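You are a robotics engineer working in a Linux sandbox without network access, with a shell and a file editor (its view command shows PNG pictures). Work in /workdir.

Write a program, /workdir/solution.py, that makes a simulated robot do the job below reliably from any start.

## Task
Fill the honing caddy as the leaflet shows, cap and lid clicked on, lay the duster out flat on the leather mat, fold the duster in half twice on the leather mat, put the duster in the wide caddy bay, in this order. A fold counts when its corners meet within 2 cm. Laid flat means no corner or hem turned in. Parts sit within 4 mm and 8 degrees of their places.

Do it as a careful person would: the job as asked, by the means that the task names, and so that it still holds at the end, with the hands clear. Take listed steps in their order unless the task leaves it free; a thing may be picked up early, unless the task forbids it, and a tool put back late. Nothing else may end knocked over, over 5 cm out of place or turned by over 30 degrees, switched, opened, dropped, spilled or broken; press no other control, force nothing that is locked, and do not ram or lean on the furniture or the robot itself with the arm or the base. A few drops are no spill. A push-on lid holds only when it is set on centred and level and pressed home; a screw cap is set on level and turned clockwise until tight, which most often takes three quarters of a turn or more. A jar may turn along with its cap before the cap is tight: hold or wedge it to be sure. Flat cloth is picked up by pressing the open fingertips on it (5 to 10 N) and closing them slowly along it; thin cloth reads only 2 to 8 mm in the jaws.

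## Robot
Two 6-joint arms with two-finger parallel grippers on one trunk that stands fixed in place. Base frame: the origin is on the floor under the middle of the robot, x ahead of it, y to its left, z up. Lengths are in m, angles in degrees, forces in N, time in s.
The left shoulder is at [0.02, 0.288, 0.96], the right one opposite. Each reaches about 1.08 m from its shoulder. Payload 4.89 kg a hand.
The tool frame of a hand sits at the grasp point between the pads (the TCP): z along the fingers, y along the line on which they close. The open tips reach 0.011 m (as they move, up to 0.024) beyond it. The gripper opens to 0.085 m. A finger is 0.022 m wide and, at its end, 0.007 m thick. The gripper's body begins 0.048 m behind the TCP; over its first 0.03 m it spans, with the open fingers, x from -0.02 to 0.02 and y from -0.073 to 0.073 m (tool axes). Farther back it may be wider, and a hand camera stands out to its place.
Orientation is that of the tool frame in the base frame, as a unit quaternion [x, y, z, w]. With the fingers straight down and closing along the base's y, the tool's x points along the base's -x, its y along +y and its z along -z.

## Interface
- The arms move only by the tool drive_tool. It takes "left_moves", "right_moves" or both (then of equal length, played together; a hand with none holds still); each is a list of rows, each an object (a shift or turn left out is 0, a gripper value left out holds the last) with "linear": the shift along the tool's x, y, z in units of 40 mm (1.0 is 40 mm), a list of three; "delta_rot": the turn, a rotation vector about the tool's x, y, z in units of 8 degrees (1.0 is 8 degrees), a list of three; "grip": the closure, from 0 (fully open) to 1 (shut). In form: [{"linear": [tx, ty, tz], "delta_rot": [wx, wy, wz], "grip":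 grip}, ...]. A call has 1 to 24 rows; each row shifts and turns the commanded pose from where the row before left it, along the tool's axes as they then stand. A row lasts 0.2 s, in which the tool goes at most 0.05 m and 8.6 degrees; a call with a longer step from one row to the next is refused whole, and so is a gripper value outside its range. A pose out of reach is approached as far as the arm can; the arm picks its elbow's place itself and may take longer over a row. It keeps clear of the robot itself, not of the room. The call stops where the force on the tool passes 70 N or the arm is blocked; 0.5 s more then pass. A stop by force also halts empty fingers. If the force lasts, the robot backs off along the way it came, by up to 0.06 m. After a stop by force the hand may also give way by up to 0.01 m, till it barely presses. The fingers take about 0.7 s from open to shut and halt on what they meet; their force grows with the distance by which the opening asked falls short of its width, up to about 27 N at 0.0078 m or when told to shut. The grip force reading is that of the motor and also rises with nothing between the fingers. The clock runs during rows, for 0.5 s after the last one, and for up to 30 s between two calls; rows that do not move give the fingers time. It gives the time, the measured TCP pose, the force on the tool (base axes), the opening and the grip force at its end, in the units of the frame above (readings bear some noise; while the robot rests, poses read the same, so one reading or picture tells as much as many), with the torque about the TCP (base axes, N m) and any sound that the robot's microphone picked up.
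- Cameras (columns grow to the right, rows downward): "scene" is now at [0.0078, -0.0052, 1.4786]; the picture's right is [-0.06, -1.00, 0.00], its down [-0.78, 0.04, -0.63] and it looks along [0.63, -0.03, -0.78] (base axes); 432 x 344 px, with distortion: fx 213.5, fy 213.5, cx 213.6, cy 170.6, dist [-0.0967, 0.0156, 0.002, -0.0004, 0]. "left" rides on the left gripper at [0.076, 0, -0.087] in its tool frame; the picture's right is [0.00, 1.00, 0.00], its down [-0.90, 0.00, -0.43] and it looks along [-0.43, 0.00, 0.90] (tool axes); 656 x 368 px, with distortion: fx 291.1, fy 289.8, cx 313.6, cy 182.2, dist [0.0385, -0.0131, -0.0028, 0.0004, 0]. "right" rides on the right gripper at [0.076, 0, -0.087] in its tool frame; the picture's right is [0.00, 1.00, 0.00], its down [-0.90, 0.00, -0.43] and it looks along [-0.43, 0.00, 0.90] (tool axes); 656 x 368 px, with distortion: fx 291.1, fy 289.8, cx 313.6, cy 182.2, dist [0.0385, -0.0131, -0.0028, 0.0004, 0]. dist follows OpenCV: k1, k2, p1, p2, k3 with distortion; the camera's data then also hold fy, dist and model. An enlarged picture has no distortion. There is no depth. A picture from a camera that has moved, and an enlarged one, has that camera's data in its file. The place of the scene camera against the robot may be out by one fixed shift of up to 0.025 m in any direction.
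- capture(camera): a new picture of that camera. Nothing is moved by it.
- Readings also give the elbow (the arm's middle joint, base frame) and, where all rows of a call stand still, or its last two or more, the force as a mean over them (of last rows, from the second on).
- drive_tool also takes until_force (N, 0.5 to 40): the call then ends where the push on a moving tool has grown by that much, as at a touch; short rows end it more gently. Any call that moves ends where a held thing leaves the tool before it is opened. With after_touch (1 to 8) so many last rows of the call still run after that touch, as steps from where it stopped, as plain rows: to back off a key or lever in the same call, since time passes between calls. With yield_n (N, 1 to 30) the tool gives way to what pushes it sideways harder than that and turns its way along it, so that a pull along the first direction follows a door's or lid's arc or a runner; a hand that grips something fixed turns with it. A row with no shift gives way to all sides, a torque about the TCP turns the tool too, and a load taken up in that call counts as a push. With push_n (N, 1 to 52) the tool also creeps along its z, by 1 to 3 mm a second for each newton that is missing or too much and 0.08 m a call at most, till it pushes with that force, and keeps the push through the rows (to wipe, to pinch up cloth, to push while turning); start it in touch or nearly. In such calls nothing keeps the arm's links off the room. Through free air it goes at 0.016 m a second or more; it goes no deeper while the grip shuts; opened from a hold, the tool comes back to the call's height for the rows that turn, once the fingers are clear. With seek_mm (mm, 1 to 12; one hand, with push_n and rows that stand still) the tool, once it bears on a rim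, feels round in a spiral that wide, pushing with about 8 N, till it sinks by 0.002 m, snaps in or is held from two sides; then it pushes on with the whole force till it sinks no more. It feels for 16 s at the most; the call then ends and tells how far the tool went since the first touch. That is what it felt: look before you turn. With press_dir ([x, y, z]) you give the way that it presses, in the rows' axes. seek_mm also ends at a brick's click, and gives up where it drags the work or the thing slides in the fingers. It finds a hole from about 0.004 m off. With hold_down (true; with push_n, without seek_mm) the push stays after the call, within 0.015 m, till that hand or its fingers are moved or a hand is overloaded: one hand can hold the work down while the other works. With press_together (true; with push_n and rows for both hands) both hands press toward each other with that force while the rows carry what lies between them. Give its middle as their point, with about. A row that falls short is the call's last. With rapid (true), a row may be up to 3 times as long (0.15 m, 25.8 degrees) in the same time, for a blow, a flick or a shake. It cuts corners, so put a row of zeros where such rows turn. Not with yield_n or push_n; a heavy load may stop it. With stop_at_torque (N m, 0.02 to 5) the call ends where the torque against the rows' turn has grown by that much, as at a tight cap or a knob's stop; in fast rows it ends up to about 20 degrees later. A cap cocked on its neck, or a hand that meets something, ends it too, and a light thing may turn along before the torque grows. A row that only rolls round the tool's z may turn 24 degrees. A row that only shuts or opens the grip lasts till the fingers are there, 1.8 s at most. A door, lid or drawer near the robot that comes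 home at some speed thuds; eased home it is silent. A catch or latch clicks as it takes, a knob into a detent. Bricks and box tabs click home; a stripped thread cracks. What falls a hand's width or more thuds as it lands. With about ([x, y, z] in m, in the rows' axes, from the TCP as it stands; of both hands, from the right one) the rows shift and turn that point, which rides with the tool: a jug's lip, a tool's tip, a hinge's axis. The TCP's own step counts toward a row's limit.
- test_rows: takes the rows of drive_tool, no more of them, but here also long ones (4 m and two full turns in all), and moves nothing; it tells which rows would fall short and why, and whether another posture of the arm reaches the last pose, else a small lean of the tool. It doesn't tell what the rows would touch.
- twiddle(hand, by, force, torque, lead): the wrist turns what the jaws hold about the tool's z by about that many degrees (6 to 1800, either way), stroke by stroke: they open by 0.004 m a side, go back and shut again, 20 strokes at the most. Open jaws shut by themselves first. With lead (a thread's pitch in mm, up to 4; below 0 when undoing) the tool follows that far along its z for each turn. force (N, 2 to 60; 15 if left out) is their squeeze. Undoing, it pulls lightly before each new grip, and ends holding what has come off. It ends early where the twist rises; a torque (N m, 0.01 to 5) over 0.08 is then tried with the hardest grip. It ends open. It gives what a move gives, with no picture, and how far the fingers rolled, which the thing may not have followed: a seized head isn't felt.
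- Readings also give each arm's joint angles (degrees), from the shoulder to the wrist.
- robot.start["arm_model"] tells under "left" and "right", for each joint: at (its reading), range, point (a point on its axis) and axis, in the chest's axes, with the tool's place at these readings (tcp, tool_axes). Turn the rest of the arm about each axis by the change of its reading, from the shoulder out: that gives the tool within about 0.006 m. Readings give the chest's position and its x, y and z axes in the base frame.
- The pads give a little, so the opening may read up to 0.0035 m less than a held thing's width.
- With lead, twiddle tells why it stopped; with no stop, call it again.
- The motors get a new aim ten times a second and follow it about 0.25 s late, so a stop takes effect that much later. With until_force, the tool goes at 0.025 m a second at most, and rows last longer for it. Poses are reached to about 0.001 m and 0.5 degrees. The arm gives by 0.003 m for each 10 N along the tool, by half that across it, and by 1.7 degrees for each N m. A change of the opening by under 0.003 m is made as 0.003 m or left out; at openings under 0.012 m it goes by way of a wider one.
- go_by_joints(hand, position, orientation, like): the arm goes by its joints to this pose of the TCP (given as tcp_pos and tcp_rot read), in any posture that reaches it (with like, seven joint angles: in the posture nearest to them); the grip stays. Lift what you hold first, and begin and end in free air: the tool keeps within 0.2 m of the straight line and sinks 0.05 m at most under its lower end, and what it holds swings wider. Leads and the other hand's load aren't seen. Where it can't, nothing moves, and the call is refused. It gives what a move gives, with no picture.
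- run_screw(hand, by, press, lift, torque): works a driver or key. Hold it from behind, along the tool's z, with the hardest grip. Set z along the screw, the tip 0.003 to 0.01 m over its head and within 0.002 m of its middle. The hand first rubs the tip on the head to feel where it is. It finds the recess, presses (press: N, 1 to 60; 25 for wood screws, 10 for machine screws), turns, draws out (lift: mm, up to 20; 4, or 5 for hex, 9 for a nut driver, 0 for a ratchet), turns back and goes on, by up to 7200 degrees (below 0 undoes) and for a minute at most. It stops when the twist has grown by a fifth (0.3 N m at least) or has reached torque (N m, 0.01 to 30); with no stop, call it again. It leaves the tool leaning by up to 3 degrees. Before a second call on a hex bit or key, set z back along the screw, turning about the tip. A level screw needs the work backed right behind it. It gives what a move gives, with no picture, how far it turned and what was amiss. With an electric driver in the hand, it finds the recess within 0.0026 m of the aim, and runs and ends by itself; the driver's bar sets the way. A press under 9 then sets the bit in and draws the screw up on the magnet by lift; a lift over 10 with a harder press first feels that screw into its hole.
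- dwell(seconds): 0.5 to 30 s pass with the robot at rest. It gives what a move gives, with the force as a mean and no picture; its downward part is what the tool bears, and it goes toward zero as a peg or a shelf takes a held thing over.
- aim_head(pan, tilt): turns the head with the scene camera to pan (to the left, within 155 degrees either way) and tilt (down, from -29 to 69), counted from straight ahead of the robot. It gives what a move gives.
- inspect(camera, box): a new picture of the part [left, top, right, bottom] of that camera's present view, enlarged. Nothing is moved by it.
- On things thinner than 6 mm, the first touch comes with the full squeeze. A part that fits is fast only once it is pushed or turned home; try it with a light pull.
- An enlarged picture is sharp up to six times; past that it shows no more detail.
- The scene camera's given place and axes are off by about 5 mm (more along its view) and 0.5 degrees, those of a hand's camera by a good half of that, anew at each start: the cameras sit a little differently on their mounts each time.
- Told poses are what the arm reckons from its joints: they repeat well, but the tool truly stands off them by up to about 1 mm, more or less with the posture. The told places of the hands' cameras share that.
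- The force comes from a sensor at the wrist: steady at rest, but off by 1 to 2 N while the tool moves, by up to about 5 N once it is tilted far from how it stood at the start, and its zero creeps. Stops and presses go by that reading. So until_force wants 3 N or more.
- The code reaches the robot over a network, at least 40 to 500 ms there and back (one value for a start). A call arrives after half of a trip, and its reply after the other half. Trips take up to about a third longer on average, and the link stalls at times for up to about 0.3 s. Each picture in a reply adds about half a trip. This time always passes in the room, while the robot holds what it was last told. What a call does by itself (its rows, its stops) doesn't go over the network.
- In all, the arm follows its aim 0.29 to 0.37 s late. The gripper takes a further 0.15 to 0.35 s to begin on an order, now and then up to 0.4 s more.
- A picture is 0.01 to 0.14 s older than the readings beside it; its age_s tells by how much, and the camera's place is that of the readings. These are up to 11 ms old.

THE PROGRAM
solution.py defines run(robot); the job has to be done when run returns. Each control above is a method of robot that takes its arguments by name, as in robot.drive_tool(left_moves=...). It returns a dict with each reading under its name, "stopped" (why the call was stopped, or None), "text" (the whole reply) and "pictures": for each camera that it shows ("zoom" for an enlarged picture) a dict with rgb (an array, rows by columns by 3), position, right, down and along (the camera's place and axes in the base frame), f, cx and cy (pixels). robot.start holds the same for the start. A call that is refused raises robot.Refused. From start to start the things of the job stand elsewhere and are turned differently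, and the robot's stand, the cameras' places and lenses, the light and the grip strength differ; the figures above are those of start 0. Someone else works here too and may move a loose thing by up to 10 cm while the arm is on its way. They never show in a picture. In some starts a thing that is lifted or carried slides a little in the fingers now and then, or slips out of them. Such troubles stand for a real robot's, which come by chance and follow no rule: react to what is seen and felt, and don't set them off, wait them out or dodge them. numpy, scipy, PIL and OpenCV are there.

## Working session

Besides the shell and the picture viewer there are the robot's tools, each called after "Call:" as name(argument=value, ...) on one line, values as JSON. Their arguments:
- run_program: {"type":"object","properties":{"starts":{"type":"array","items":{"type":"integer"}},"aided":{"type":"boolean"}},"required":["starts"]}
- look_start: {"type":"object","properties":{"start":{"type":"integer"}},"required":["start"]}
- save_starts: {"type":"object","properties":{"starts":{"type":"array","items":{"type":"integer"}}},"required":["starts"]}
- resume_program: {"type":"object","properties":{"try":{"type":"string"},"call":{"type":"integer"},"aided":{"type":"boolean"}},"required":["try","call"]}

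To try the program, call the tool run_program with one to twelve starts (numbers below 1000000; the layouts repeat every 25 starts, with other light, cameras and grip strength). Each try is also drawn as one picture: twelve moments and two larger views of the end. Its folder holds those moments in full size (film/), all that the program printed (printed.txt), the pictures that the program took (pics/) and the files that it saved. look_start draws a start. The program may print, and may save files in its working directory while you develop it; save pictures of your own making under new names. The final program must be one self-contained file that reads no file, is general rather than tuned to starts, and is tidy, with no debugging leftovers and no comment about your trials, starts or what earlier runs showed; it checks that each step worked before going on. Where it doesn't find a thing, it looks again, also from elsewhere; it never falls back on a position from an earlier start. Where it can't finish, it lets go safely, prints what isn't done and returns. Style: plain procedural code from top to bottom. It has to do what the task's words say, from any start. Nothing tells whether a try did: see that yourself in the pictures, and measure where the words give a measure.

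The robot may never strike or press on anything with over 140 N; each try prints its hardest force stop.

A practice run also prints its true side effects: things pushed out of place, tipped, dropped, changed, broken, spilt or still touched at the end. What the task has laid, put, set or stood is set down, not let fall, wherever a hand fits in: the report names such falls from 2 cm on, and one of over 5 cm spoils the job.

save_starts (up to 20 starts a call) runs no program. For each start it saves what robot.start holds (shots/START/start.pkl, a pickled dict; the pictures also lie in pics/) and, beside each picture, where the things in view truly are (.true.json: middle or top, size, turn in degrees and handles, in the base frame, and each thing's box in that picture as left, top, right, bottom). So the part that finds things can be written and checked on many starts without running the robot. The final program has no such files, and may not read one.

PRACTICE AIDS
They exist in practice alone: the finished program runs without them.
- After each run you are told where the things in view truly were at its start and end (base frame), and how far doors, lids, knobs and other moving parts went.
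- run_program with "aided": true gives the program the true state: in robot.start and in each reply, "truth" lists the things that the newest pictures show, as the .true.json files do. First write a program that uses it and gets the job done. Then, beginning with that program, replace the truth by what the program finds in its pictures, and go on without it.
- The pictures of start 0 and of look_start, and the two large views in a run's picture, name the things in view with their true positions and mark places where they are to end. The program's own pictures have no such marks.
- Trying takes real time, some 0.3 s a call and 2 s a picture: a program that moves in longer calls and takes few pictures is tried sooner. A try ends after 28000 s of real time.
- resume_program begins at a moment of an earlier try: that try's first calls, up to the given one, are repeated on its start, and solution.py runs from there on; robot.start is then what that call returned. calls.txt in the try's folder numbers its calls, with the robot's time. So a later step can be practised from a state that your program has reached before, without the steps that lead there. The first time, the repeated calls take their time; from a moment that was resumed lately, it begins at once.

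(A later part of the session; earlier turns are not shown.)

Call:
run_program(starts=[0], aided=true)

```text
start 0: the program ran to its end; ended at 6 s after 8 calls; force stops 0; side effects: none; picture: runs/004_start0/film.png
truly, at the start (base frame, m): honing caddy middle [0.845, -0.231, 0.755], turned -42.0 degrees; coarse bench stone middle [0.736, -0.326, 0.761], turned -47.0 degrees; coarse slip stone middle [0.796, -0.433, 0.746], turned 0.0 degrees; medium bench stone middle [0.613, -0.2, 0.761], turned -38.0 degrees; medium slip stone middle [0.698, -0.377, 0.746], turned -135.0 degrees; fine bench stone middle [0.939, -0.603, 0.761], turned -161.0 degrees; fine slip stone middle [0.623, -0.312, 0.746], turned -135.0 degrees; brass wire brush middle [0.87, -0.542, 0.746], turned -129.0 degrees; honing oil bottle middle [1.028, -0.412, 0.79], turned 98.0 degrees; polishing paste pot middle [1.102, -0.459, 0.764], turned 71.0 degrees; nozzle cap middle [0.577, -0.114, 0.754], turned -62.0 degrees; paste pot lid middle [0.487, -0.163, 0.746], turned 53.0 degrees; duster middle [0.421, -0.048, 0.754], its own corners [[0.529, -0.089, 0.749], [0.482, -0.117, 0.744], [0.306, -0.001, 0.741], [0.477, 0.046, 0.741]], 41% lying open; leather mat top [0.651, 0.092, 0.743], turned -45.0 degrees; wide caddy bay top [0.79, -0.182, 0.748], turned -42.0 degrees
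truly, at the end (base frame, m): honing caddy middle [0.845, -0.231, 0.755], turned -42.0 degrees; coarse bench stone middle [0.736, -0.326, 0.761], turned -47.0 degrees; coarse slip stone middle [0.796, -0.433, 0.746], turned 0.0 degrees; medium bench stone middle [0.613, -0.2, 0.761], turned -38.0 degrees; medium slip stone middle [0.698, -0.377, 0.746], turned -135.0 degrees; fine bench stone middle [0.939, -0.603, 0.761], turned -161.0 degrees; fine slip stone middle [0.623, -0.312, 0.746], turned -135.0 degrees; brass wire brush middle [0.87, -0.542, 0.746], turned -129.0 degrees; honing oil bottle middle [1.028, -0.412, 0.79], turned 98.0 degrees; polishing paste pot middle [1.102, -0.459, 0.764], turned 71.0 degrees; nozzle cap middle [0.577, -0.114, 0.754], turned -62.0 degrees; paste pot lid middle [0.487, -0.163, 0.746], turned 53.0 degrees; duster middle [0.421, -0.048, 0.754], its own corners [[0.529, -0.089, 0.749], [0.482, -0.117, 0.744], [0.306, -0.001, 0.741], [0.477, 0.046, 0.741]], 41% lying open; leather mat top [0.651, 0.092, 0.743], turned -45.0 degrees; wide caddy bay top [0.79, -0.182, 0.748], turned -42.0 degrees
7, -0.0193,  1.5074]), 'right': array([-0.1732, -0.9849,  0.    ]), 'down': array([-0.5656,  0.0995, -0.8186]), 'along': array([ 0.8063, -0.1418, -0.5743]), 'f': 968.3, 'cx': 232.3, 'cy': 185.9, 'age_s': 0.055, 'rgb': (343, 432, 3)}
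[{'name': 'honing caddy', 'centre': [0.845, -0.231, 0.755], 'size': [0.35, 0.21, 0.03], 'yaw': -42.0, 'tilt': 0, 'foot_top_z': [0.74, 0.77]}, {'name': 'coarse bench stone', 'centre': [0.736, -0.326, 0.761], 'size': [0.1, 0.014, 0.042], 'yaw': -47.0, 'tilt': 0, 'foot_top_z': [0.74, 0.782]}, {'name': 'coarse slip stone', 'centre': [0.796, -0.433, 0.746], 'size': [0.013, 0.013, 0.075], 'yaw': 0.0, 'tilt': 90, 'foot_top_z': [0.74, 0.753]}, {'name': 'medium bench stone', 'centre': [0.613, -0.2, 0.761], 'size': [0.1, 0.014, 0.042], 'yaw': -38.0, 'tilt': 0, 'foot_top_z': [0.74, 0.782]}, {'name': 'medium slip stone', 'centre': [0.698, -0.377, 0.746], 'size': [0.013, 0.013, 0.075], 'yaw': -135.0, 'tilt': 90, 'foot_top_z': [0.74, 0.753]}, {'name': 'fine bench stone', 'centre': [0.939, -0.603, 0.761], 'size': [0.1, 0.014, 0.042], 'yaw': -161.0, 'tilt': 0, 'foot_top_z': [0.74, 0.782]}, {'name': 'fine slip stone', 'centre': [0.623, -0.312, 0.746], 'size': [0.013, 0.013, 0.075], 'yaw': -135.0, 'tilt': 90, 'foot_top_z': [0.74, 0.753]}, {'name': 'brass wire brush', 'centre': [0.87, -0.542, 0.746], 'size': [0.013, 0.013, 0.108], 'yaw': -129.0, 'tilt': 90, 'foot_top_z': [0.74, 0.753]}, {'name': 'honing oil bottle', 'centre': [1.028, -0.412, 0.79], 'size': [0.044, 0.044, 0.1], 'yaw': 98.0, 'tilt': 0, 'foot_top_z': [0.74, 0.84]}, {'name': 'polishing paste pot', 'centre': [1.102, -0.459, 0.764], 'size': [0.044, 0.044, 0.048], 'yaw': 71.0, 'tilt': 0, 'foot_top_z': [0.74, 0.788]}, {'name': 'nozzle cap', 'centre': [0.577, -0.114, 0.754], 'size': [0.018, 0.018, 0.028], 'yaw': -62.0, 'tilt': 0, 'foot_top_z': [0.74, 0.768]}, {'name': 'paste pot lid', 'centre': [0.487, -0.163, 0.746], 'size': [0.047, 0.047, 0.013], 'yaw': 53.0, 'tilt': 0, 'foot_top_z': [0.74, 0.753]}, {'name': 'duster', 'centre': [0.421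, -0.048, 0.754], 'corners': [[0.287, -0.02, 0.748], [0.398, -0.095, 0.749], [0.529, -0.089, 0.749], [0.477, 0.046, 0.741]], 'top_z': 0.788, 'own_corners': [[0.529, -0.089, 0.749], [0.482, -0.117, 0.744], [0.306, -0.001, 0.741], [0.477, 0.046, 0.741]], 'lies_open': 0.41}, {'name': 'leather mat', 'top': [0.651, 0.092, 0.743], 'size': [0.306, 0.306], 'yaw': -45.0}, {'name': 'wide caddy bay', 'top': [0.79, -0.182, 0.748], 'size': [0.184, 0.19], 'yaw': -42.0}]
```

```bash
cd /workdir && ls -R runs/004_start0; head -c 3500 runs/004_start0/printed.txt; cat runs/004_start0/calls.txt; python3 - <<'E'
import cv2,glob,numpy as np
fs=sorted(glob.glob('/workdir/runs/004_start0/pics/*zoom*.png'))
ims=[cv2.resize(cv2.imread(f),(864,688),interpolation=cv2.INTER_CUBIC) for f in fs]
cv2.imwrite('/workdir/pics/m1.png',np.vstack([np.hstack(ims[:2]),np.hstack(ims[2:4])]))
E
```

```text
runs/004_start0:
calls.txt
film
film.png
pics
printed.txt
solution.py

runs/004_start0/film:
00_0s.png
01_0s.png
02_0s.png
03_5s.png
04_5s.png
05_5s.png
06_5s.png
07_5s.png
08_5s.png
09_6s.png
10_6s.png
11_6s.png

runs/004_start0/pics:
000_left.json
000_left.png
000_right.json
000_right.png
000_scene.json
000_scene.png
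004_scene.json
004_scene.png
005_zoom.json
005_zoom.png
006_zoom.json
006_zoom.png
007_zoom.json
007_zoom.png
008_zoom.json
008_zoom.png
['Refused', '__class__', '__delattr__', '__dict__', '__dir__', '__doc__', '__eq__', '__firstlineno__', '__format__', '__ge__', '__getattr__', '__getattribute__', '__getstate__', '__gt__', '__hash__', '__init__', '__init_subclass__', '__le__', '__lt__', '__module__', '__ne__', '__new__', '__reduce__', '__reduce_ex__', '__repr__', '__setattr__', '__sizeof__', '__static_attributes__', '__str__', '__subclasshook__', '__weakref__', '_answer', '_n', 'start']
time: 1.7
left_tcp_pos: [0.4496, 0.4502, 1.1002]
left_tcp_rot: [0.0, 1.0, -0.002, 0.002]
left_contact_force: [0.6, -0.5, 0.9]
left_ft_torque: [0.06, 0.08, -0.01]
left_finger_gap: 0.0853
left_grasp_force: 0.1
left_joint angles: [-24.6, -17.1, 0.0, 110.6, 93.7, 89.7, -24.6]
left_elbow: [-0.0509, 0.3621, 1.3659]
right_tcp_pos: [0.5174, -0.3615, 1.0752]
right_tcp_rot: [-0.001, 1.0, 0.0, 0.0]
right_contact_force: [0.0, -0.1, -0.1]
right_ft_torque: [0.0, 0.03, -0.01]
right_finger_gap: 0.0853
right_grasp_force: 0.0
right_joint angles: [-9.6, -6.1, 0.0, 105.7, 99.6, 90.0, -9.6]
right_elbow: [0.0171, -0.4059, 1.3828]
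chest position: [-0.0001, 0.0, 0.9599]
chest axes: [[1.0, 0.0002, 0.0], [-0.0002, 1.0, 0.0], [0.0, 0.0, 1.0]]
head pan, tilt: [-3.2, 51.0]
dict_keys(['stopped', 'text', 'time', 'left_tcp_pos', 'left_tcp_rot', 'left_contact_force', 'left_ft_torque', 'left_finger_gap', 'left_grasp_force', 'left_joint angles', 'left_elbow', 'right_tcp_pos', 'right_tcp_rot', 'right_contact_force', 'right_ft_torque', 'right_finger_gap', 'right_grasp_force', 'right_joint angles', 'right_elbow', 'chest position', 'chest axes', 'head pan, tilt', 'truth', 'pictures'])
time: 4.9
left_tcp_pos: [0.4498, 0.45, 1.1002]
left_tcp_rot: [0.0, 1.0, 0.0, 0.0]
left_contact_force: [0.6, -0.9, 0.7]
left_ft_torque: [0.11, 0.08, -0.01]
left_finger_gap: 0.0853
left_grasp_force: 0.1
left_joint angles: [-24.4, -17.0, 0.0, 110.5, 93.6, 90.0, -24.4]
left_elbow: [-0.0501, 0.362, 1.3659]
right_tcp_pos: [0.4504, -0.65, 1.0998]
right_tcp_rot: [0.0, 1.0, 0.001, 0.0]
right_contact_force: [-0.1, 0.3, 0.0]
right_ft_torque: [-0.05, -0.02, -0.02]
right_finger_gap: 0.0853
right_grasp_force: 0.0
right_joint angles: [-47.7, -7.7, 0.0, 103.4, 95.7, 90.0, -47.7]
right_elbow: [0.0269, -0.3731, 1.3808]
chest position: [-0.0, 0.0, 0.9599]
chest axes: [[1.0, 0.0, 0.0], [0.0, 1.0, 0.0], [0.0, 0.0, 1.0]]
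head pan, tilt: [-10.0, 35.1]
dict_keys(['stopped', 'text', 'time', 'left_tcp_pos', 'left_tcp_rot', 'left_contact_force', 'left_ft_torque', 'left_finger_gap', 'left_grasp_force', 'left_joint angles', 'left_elbow', 'right_tcp_pos', 'right_tcp_rot', 'right_contact_force', 'right_ft_torque', 'right_finger_gap', 'right_grasp_force', 'right_joint angles', 'right_elbow', 'chest position', 'chest axes', 'head pan, tilt', 'truth', 'pictures'])
taken
dict_keys(['stopped', 'text', 'taken', 'truth', 'pictures'])
4.54 times; it has an f, cx and cy of its own {'position': array([ 0.0237, -0.0193,  1.5074]), 'right': array([-0.1732, -0.9849,  0.    ]), 'down': array([-0.5656,  0.0995, -0.8186]), 'along': array([ 0.8063, -0.1418, -0.5743]), 'f': 968.3, 'cx': 232.3, 'cy': 185.9, 'age_s': 0.055, 'rgb': (343, 432, 3)}
[{'name': 'honing caddy', 'centre': [0.845, -0.231, 0.755], 'size': [0.35, 0.21, 0.03], 'yaw': -42.0, 'tilt': 0, 'foot_top_z': [0.74, 0.77]}, {'name': 'coarse bench stone', 'centre': [0.736, -0.326, 0.761], 'size': [0.1, 0.014, 0.042], 'yaw': -47.0, 'tilt': 0, 'foot_top_z': [0.74, 0.782]}, {'name': 'coarse slip stone', 'centre': [0.796, -0.433, 0.746], 's1 1.7 s go_by_joints
2 3.6 s go_by_joints
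3 4.9 s aim_head
4 5.0 s capture
5 5.1 s inspect
6 5.3 s inspect
7 5.5 s inspect
8 5.6 s inspect
```

View /workdir/pics/m1.png

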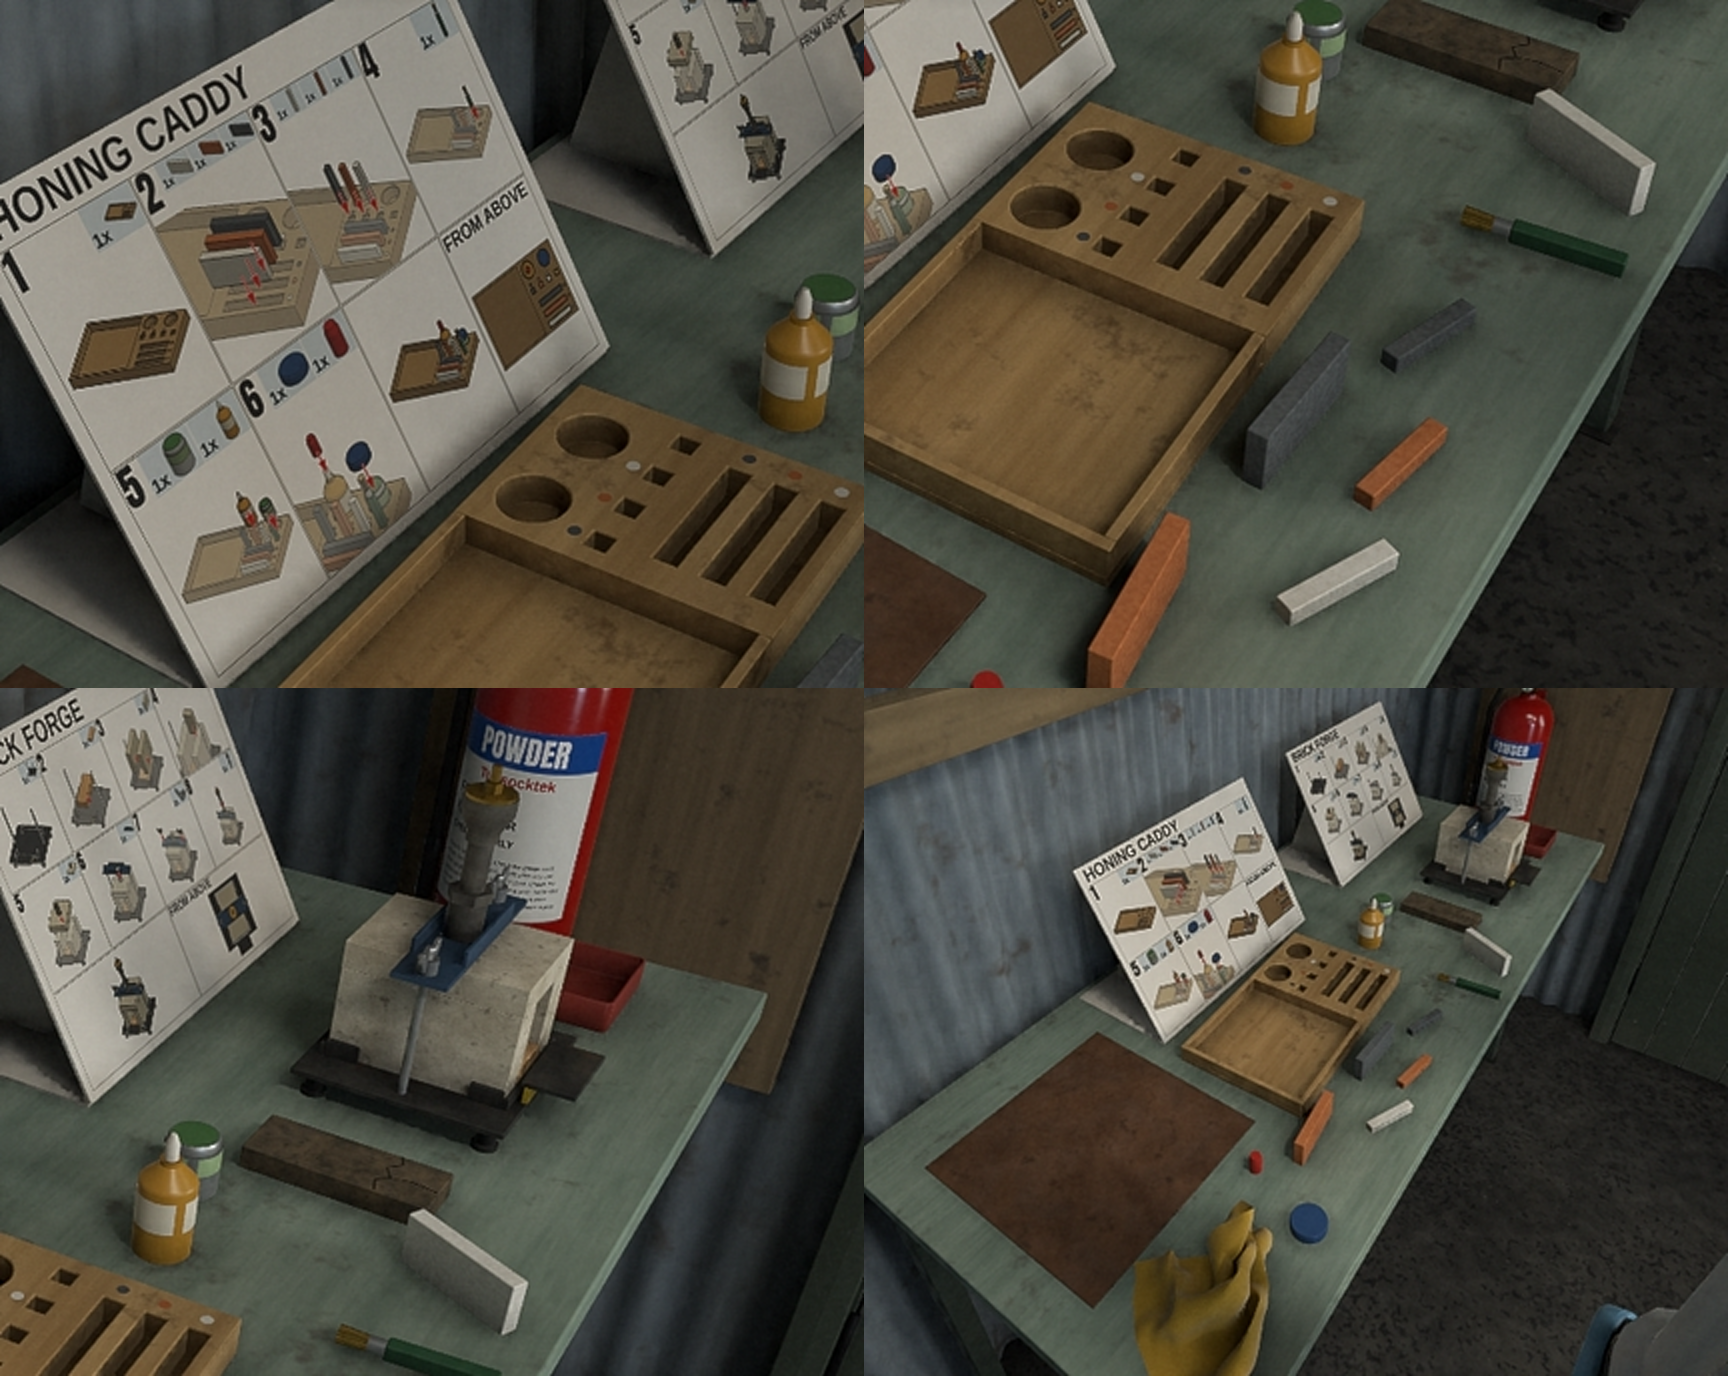

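View /workdir/runs/004_start0/film.png

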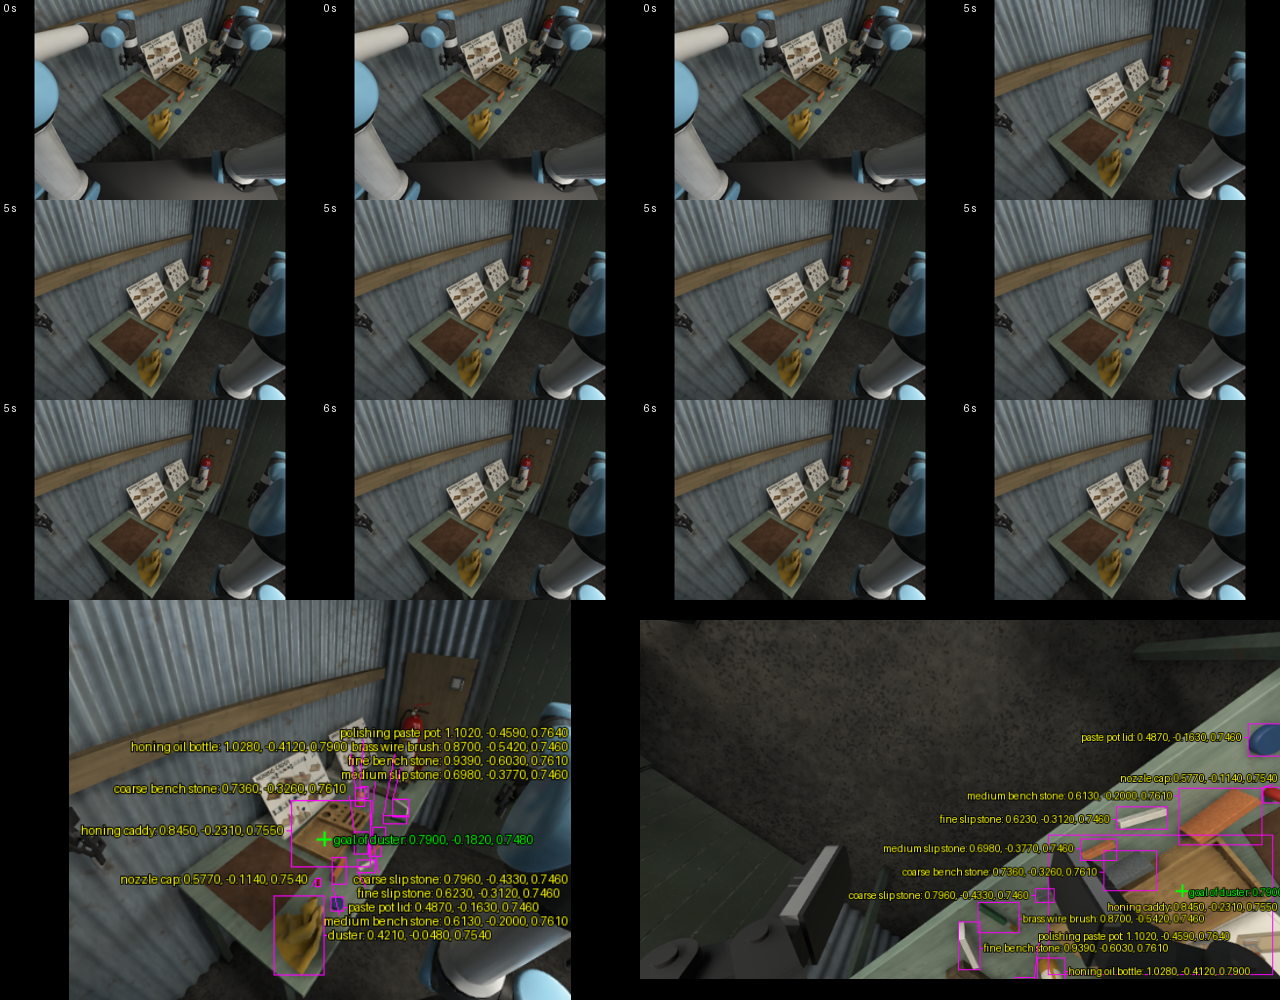

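```bash
cd /workdir && cat > solution.py <<'E'
import numpy as np, cv2, pickle, time
from scipy.spatial.transform import Rotation as Rot
CAM=np.array([0.076,0,-0.087])
def look_pose(campos,target,up):
    a=np.array(target,float)-campos; a/=np.linalg.norm(a)
    d=np.array(up,float); d=d-a*(d@a); d/=np.linalg.norm(d)
    rt=np.cross(d,a)
    A=np.array([[0,1,0],[-0.903,0,-0.4297],[-0.4297,0,0.903]]).T
    R=np.c_[rt,d,a]@A.T
    return np.array(campos)-R@CAM,R
def proj(p,P):
    d=np.array(P)-p['position']; z=d@p['along']
    return p['cx']+p['f']*(d@p['right'])/z,p['cy']+p['f']*(d@p['down'])/z
def run(robot):
    def go(h,c,t,up):
        p,R=look_pose(np.array(c),t,up)
        r=robot.go_by_joints(hand=h,position=p.tolist(),orientation=Rot.from_matrix(R).as_quat().tolist())
        print(p,r[h+'_tcp_pos'],r[h+'_joint angles'],r['stopped'])
        robot.dwell(seconds=0.5)
        return robot.capture(camera=h)['pictures'][h]
    def zoom(h,pic,P,k):
        u,v=proj(pic,P); w,hh=328/k,184/k
        u=np.clip(u,w,656-w); v=np.clip(v,hh,368-hh)
        return robot.inspect(camera=h,box=[int(u-w),int(v-hh),int(u+w),int(v+hh)])
    t=time.time()
    r=robot.drive_tool(left_moves=[{'linear':[0.5,0.5,0]}]*10)
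    print(r.keys(),r['pictures'].keys(),r['text'],time.time()-t)
    print(robot.test_rows(left_moves=[{'linear':[-20,0,0]}]))
    pic=go('right',[0.75,-0.31,1.08],[0.97,-0.09,0.86],[0,0,1])
    for b in ([160,40,400,175],[300,40,540,175],[160,140,400,275],[300,140,540,275]):
        robot.inspect(camera='right',box=b)
    pic=go('right',[0.87,-0.31,1.03],[0.89,-0.28,0.77],[1,1,0])
    zoom('right',pic,[0.91,-0.29,0.77],1.4)
    pic=go('right',[0.90,-0.52,1.03],[1.0,-0.48,0.77],[1,0,0])
    zoom('right',pic,[1.028,-0.412,0.79],2.5)
    zoom('right',pic,[1.102,-0.459,0.765],4)
    zoom('right',pic,[0.87,-0.542,0.746],2.5)
    pic=go('right',[0.42,-0.24,0.95],[0.55,-0.13,0.75],[1,1,0])
    zoom('right',pic,[0.577,-0.114,0.754],6)
    zoom('right',pic,[0.487,-0.163,0.746],4)
    pic=go('right',[0.40,-0.07,1.06],[0.43,-0.04,0.75],[1,1,0])
E
```

```text
(no output)
```

Call:
run_program(starts=[0], aided=true)

```text
start 0: the program crashed; ended at 7 s after 10 calls; force stops 0; side effects: none; picture: runs/005_start0/film.png
truly, at the start (base frame, m): honing caddy middle [0.845, -0.231, 0.755], turned -42.0 degrees; coarse bench stone middle [0.736, -0.326, 0.761], turned -47.0 degrees; coarse slip stone middle [0.796, -0.433, 0.746], turned 0.0 degrees; medium bench stone middle [0.613, -0.2, 0.761], turned -38.0 degrees; medium slip stone middle [0.698, -0.377, 0.746], turned -135.0 degrees; fine bench stone middle [0.939, -0.603, 0.761], turned -161.0 degrees; fine slip stone middle [0.623, -0.312, 0.746], turned -135.0 degrees; brass wire brush middle [0.87, -0.542, 0.746], turned -129.0 degrees; honing oil bottle middle [1.028, -0.412, 0.79], turned 98.0 degrees; polishing paste pot middle [1.102, -0.459, 0.764], turned 71.0 degrees; nozzle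 cap middle [0.577, -0.114, 0.754], turned -62.0 degrees; paste pot lid middle [0.487, -0.163, 0.746], turned 53.0 degrees; duster middle [0.421, -0.048, 0.754], its own corners [[0.529, -0.089, 0.749], [0.482, -0.117, 0.744], [0.306, -0.001, 0.741], [0.477, 0.046, 0.741]], 41% lying open; leather mat top [0.651, 0.092, 0.743], turned -45.0 degrees; wide caddy bay top [0.79, -0.182, 0.748], turned -42.0 degrees
truly, at the end (base frame, m): honing caddy middle [0.845, -0.231, 0.755], turned -42.0 degrees; coarse bench stone middle [0.736, -0.326, 0.761], turned -47.0 degrees; coarse slip stone middle [0.796, -0.433, 0.746], turned 0.0 degrees; medium bench stone middle [0.613, -0.2, 0.761], turned -38.0 degrees; medium slip stone middle [0.698, -0.377, 0.746], turned -135.0 degrees; fine bench stone middle [0.939, -0.603, 0.761], turned -161.0 degrees; fine slip stone middle [0.623, -0.312, 0.746], turned -135.0 degrees; brass wire brush middle [0.87, -0.542, 0.746], turned -129.0 degrees; honing oil bottle middle [1.028, -0.412, 0.79], turned 98.0 degrees; polishing paste pot middle [1.102, -0.459, 0.764], turned 71.0 degrees; nozzle cap middle [0.577, -0.114, 0.754], turned -62.0 degrees; paste pot lid middle [0.487, -0.163, 0.746], turned 53.0 degrees; duster middle [0.421, -0.048, 0.754], its own corners [[0.529, -0.089, 0.749], [0.482, -0.117, 0.744], [0.306, -0.001, 0.741], [0.477, 0.046, 0.741]], 41% lying open; leather mat top [0.651, 0.092, 0.743], turned -45.0 degrees; wide caddy bay top [0.79, -0.182, 0.748], turned -42.0 degrees; honing caddy leaflet middle [1.039, -0.093, 0.873], turned -45.0 degrees
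698, -0.377, 0.746], 'size': [0.013, 0.013, 0.075], 'yaw': -135.0, 'tilt': 90, 'foot_top_z': [0.74, 0.753]}, {'name': 'fine bench stone', 'centre': [0.939, -0.603, 0.761], 'size': [0.1, 0.014, 0.042], 'yaw': -161.0, 'tilt': 0, 'foot_top_z': [0.74, 0.782]}, {'name': 'fine slip stone', 'centre': [0.623, -0.312, 0.746], 'size': [0.013, 0.013, 0.075], 'yaw': -135.0, 'tilt': 90, 'foot_top_z': [0.74, 0.753]}, {'name': 'brass wire brush', 'centre': [0.87, -0.542, 0.746], 'size': [0.013, 0.013, 0.108], 'yaw': -129.0, 'tilt': 90, 'foot_top_z': [0.74, 0.753]}, {'name': 'honing oil bottle', 'centre': [1.028, -0.412, 0.79], 'size': [0.044, 0.044, 0.1], 'yaw': 98.0, 'tilt': 0, 'foot_top_z': [0.74, 0.84]}, {'name': 'polishing paste pot', 'centre': [1.102, -0.459, 0.764], 'size': [0.044, 0.044, 0.048], 'yaw': 71.0, 'tilt': 0, 'foot_top_z': [0.74, 0.788]}, {'name': 'nozzle cap', 'centre': [0.577, -0.114, 0.754], 'size': [0.018, 0.018, 0.028], 'yaw': -62.0, 'tilt': 0, 'foot_top_z': [0.74, 0.768]}, {'name': 'paste pot lid', 'centre': [0.487, -0.163, 0.746], 'size': [0.047, 0.047, 0.013], 'yaw': 53.0, 'tilt': 0, 'foot_top_z': [0.74, 0.753]}, {'name': 'duster', 'centre': [0.421, -0.048, 0.754], 'corners': [[0.287, -0.02, 0.748], [0.398, -0.095, 0.749], [0.529, -0.089, 0.749], [0.477, 0.046, 0.741]], 'top_z': 0.788, 'own_corners': [[0.529, -0.089, 0.749], [0.482, -0.117, 0.744], [0.306, -0.001, 0.741], [0.477, 0.046, 0.741]], 'lies_open': 0.41}, {'name': 'leather mat', 'top': [0.651, 0.092, 0.743], 'size': [0.306, 0.306], 'yaw': -45.0}, {'name': 'wide caddy bay', 'top': [0.79, -0.182, 0.748], 'size': [0.184, 0.19], 'yaw': -42.0}], 'pictures': {}}
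[ 0.82696721 -0.23303279  1.04129884] [0.8272, -0.2328, 1.0409] [-2.6, 29.6, 0.0, 77.1, 127.2, 68.8, -43.6] None
Traceback (most recent call last):
  File "solution.py", line 32, in run
    pic=go('right',[0.87,-0.31,1.03],[0.89,-0.28,0.77],[1,1,0])
  File "solution.py", line 17, in go
    r=robot.go_by_joints(hand=h,position=p.tolist(),orientation=Rot.from_matrix(R).as_quat().tolist())
Refused: it found no way there; nothing moved
```

```bash
cd /workdir && cut -c1-700 runs/005_start0/printed.txt | head -30; cat > tools/mont.py <<'E'
import cv2,sys,numpy as np,glob
# usage: mont.py out cols width files...
out,cols,w=sys.argv[1],int(sys.argv[2]),int(sys.argv[3])
ims=[]
for f in sys.argv[4:]:
    im=cv2.imread(f)
    if im is None: continue
    im=cv2.resize(im,(w,int(im.shape[0]*w/im.shape[1])),interpolation=cv2.INTER_AREA if w<im.shape[1] else cv2.INTER_CUBIC)
    p=f.split('/'); lab=(p[-3][-9:]+'/' if len(p)>2 and p[-2] in('pics','film') else (p[-2][-9:]+'/' if len(p)>1 else ''))+p[-1][:-4]
    cv2.putText(im,lab,(3,13),0,0.45,(0,0,0),3);cv2.putText(im,lab,(3,13),0,0.45,(0,255,255),1)
    ims.append(im)
h=max(i.shape[0] for i in ims)
ims=[np.pad(i,((0,h-i.shape[0]),(0,0),(0,0))) for i in ims]
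while len(ims)%cols: ims.append(np.zeros_like(ims[0]))
cv2.imwrite(out,np.vstack([np.hstack(ims[r:r+cols]) for r in range(0,len(ims),cols)]))
E
ls runs/005_start0/pics; python3 - <<'E'
import cv2,glob,numpy as np
fs=sorted(glob.glob('/workdir/runs/005_start0/pics/*zoom*.png'))
ims=[cv2.imread(f) for f in fs]
cv2.imwrite('/workdir/pics/m1.png',cv2.resize(np.vstack([np.hstack(ims[:2]),np.hstack(ims[2:4])])[::-1,::-1],None,fx=1.4,fy=1.4,interpolation=cv2.INTER_CUBIC))
E
```

```text
dict_keys(['stopped', 'text', 'time', 'left_tcp_pos', 'left_tcp_rot', 'left_contact_force', 'left_ft_torque', 'left_finger_gap', 'left_grasp_force', 'left_joint angles', 'left_elbow', 'right_tcp_pos', 'right_tcp_rot', 'right_contact_force', 'right_ft_torque', 'right_finger_gap', 'right_grasp_force', 'right_joint angles', 'right_elbow', "left joints allow a turn about the tool's z of", 'chest position', 'chest axes', 'head pan, tilt', 'truth', 'pictures']) dict_keys([]) time: 2.7
left_tcp_pos: [0.414, 0.3103, 1.0327]
left_tcp_rot: [0.0, 1.0, -0.001, 0.001]
left_contact_force: [0.2, -1.2, 0.6]
left_ft_torque: [0.16, 0.02, 0.0]
left_finger_gap: 0.0853
left_grasp_force: 0.0
left_joint angles: [-4.1, -18.8, 0.0, 121.8, 103.0, 89.8, -4.1]
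left_elbow: [-0.076, 0.4031, 1.3619]
right_tcp_pos: [0.5172, -0.362, 1.0752]
right_tcp_rot: [0.0, 1.0, 0.0, 0.0]
right_contact_force: [0.1, 0.1, 0.1]
right_ft_torque: [-0.02, 0.01, 0.02]
right_finger_gap: 0.0853
right_grasp_force: 0.0
right_joint angles: [-9.7, -6.1, 0.0, 105.7, 99.6, 90.0, -9.7]
right_elbow: [0.0171, -0.4049, 1.383]
left joints allow a turn about the tool's z of: [170.0, -170.0]
chest position: [-0.0001, 0.0, 0.9599]
chest axes: [[1.0, 0.0001, 0.0], [-0.0001, 1.0, 0.0], [0.0, 0.0, 1.0]]
head pan, tilt: [-3.2, 51.0] 2.293118715286255
{'stopped': None, 'text': 'left hand would fall short: row 1 (row 1: joint 3 at its end (1 is at the shoulder); short by 0.296 m and 0.0 degrees; no clear posture reaches the last pose from here)', 'left hand would fall short': 'row 1 (row 1: joint 3 at its end (1 is at the shoulder); short by 0.296 m and 0.0 degrees; no clear posture reaches the last pose from here)', 'truth': [{'name': 'honing caddy', 'centre': [0.845, -0.231, 0.755], 'size': [0.35, 0.21, 0.03], 'yaw': -42.0, 'tilt': 0, 'foot_top_z': [0.74, 0.77]}, {'name': 'coarse bench stone', 'centre': [0.736, -0.326, 0.761], 'size': [0.1, 0.014, 0.042], 'yaw': -47.0, 'tilt': 0, 'foot_top_z': [0.74, 0.782]}, {'name': 'coarse slip stone'
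[ 0.82696721 -0.23303279  1.04129884] [0.8272, -0.2328, 1.0409] [-2.6, 29.6, 0.0, 77.1, 127.2, 68.8, -43.6] None
Traceback (most recent call last):
  File "solution.py", line 32, in run
    pic=go('right',[0.87,-0.31,1.03],[0.89,-0.28,0.77],[1,1,0])
000_left.json
000_left.png
000_right.json
000_right.png
000_scene.json
000_scene.png
006_right.json
006_right.png
007_zoom.json
007_zoom.png
008_zoom.json
008_zoom.png
009_zoom.json
009_zoom.png
010_zoom.json
010_zoom.png
```

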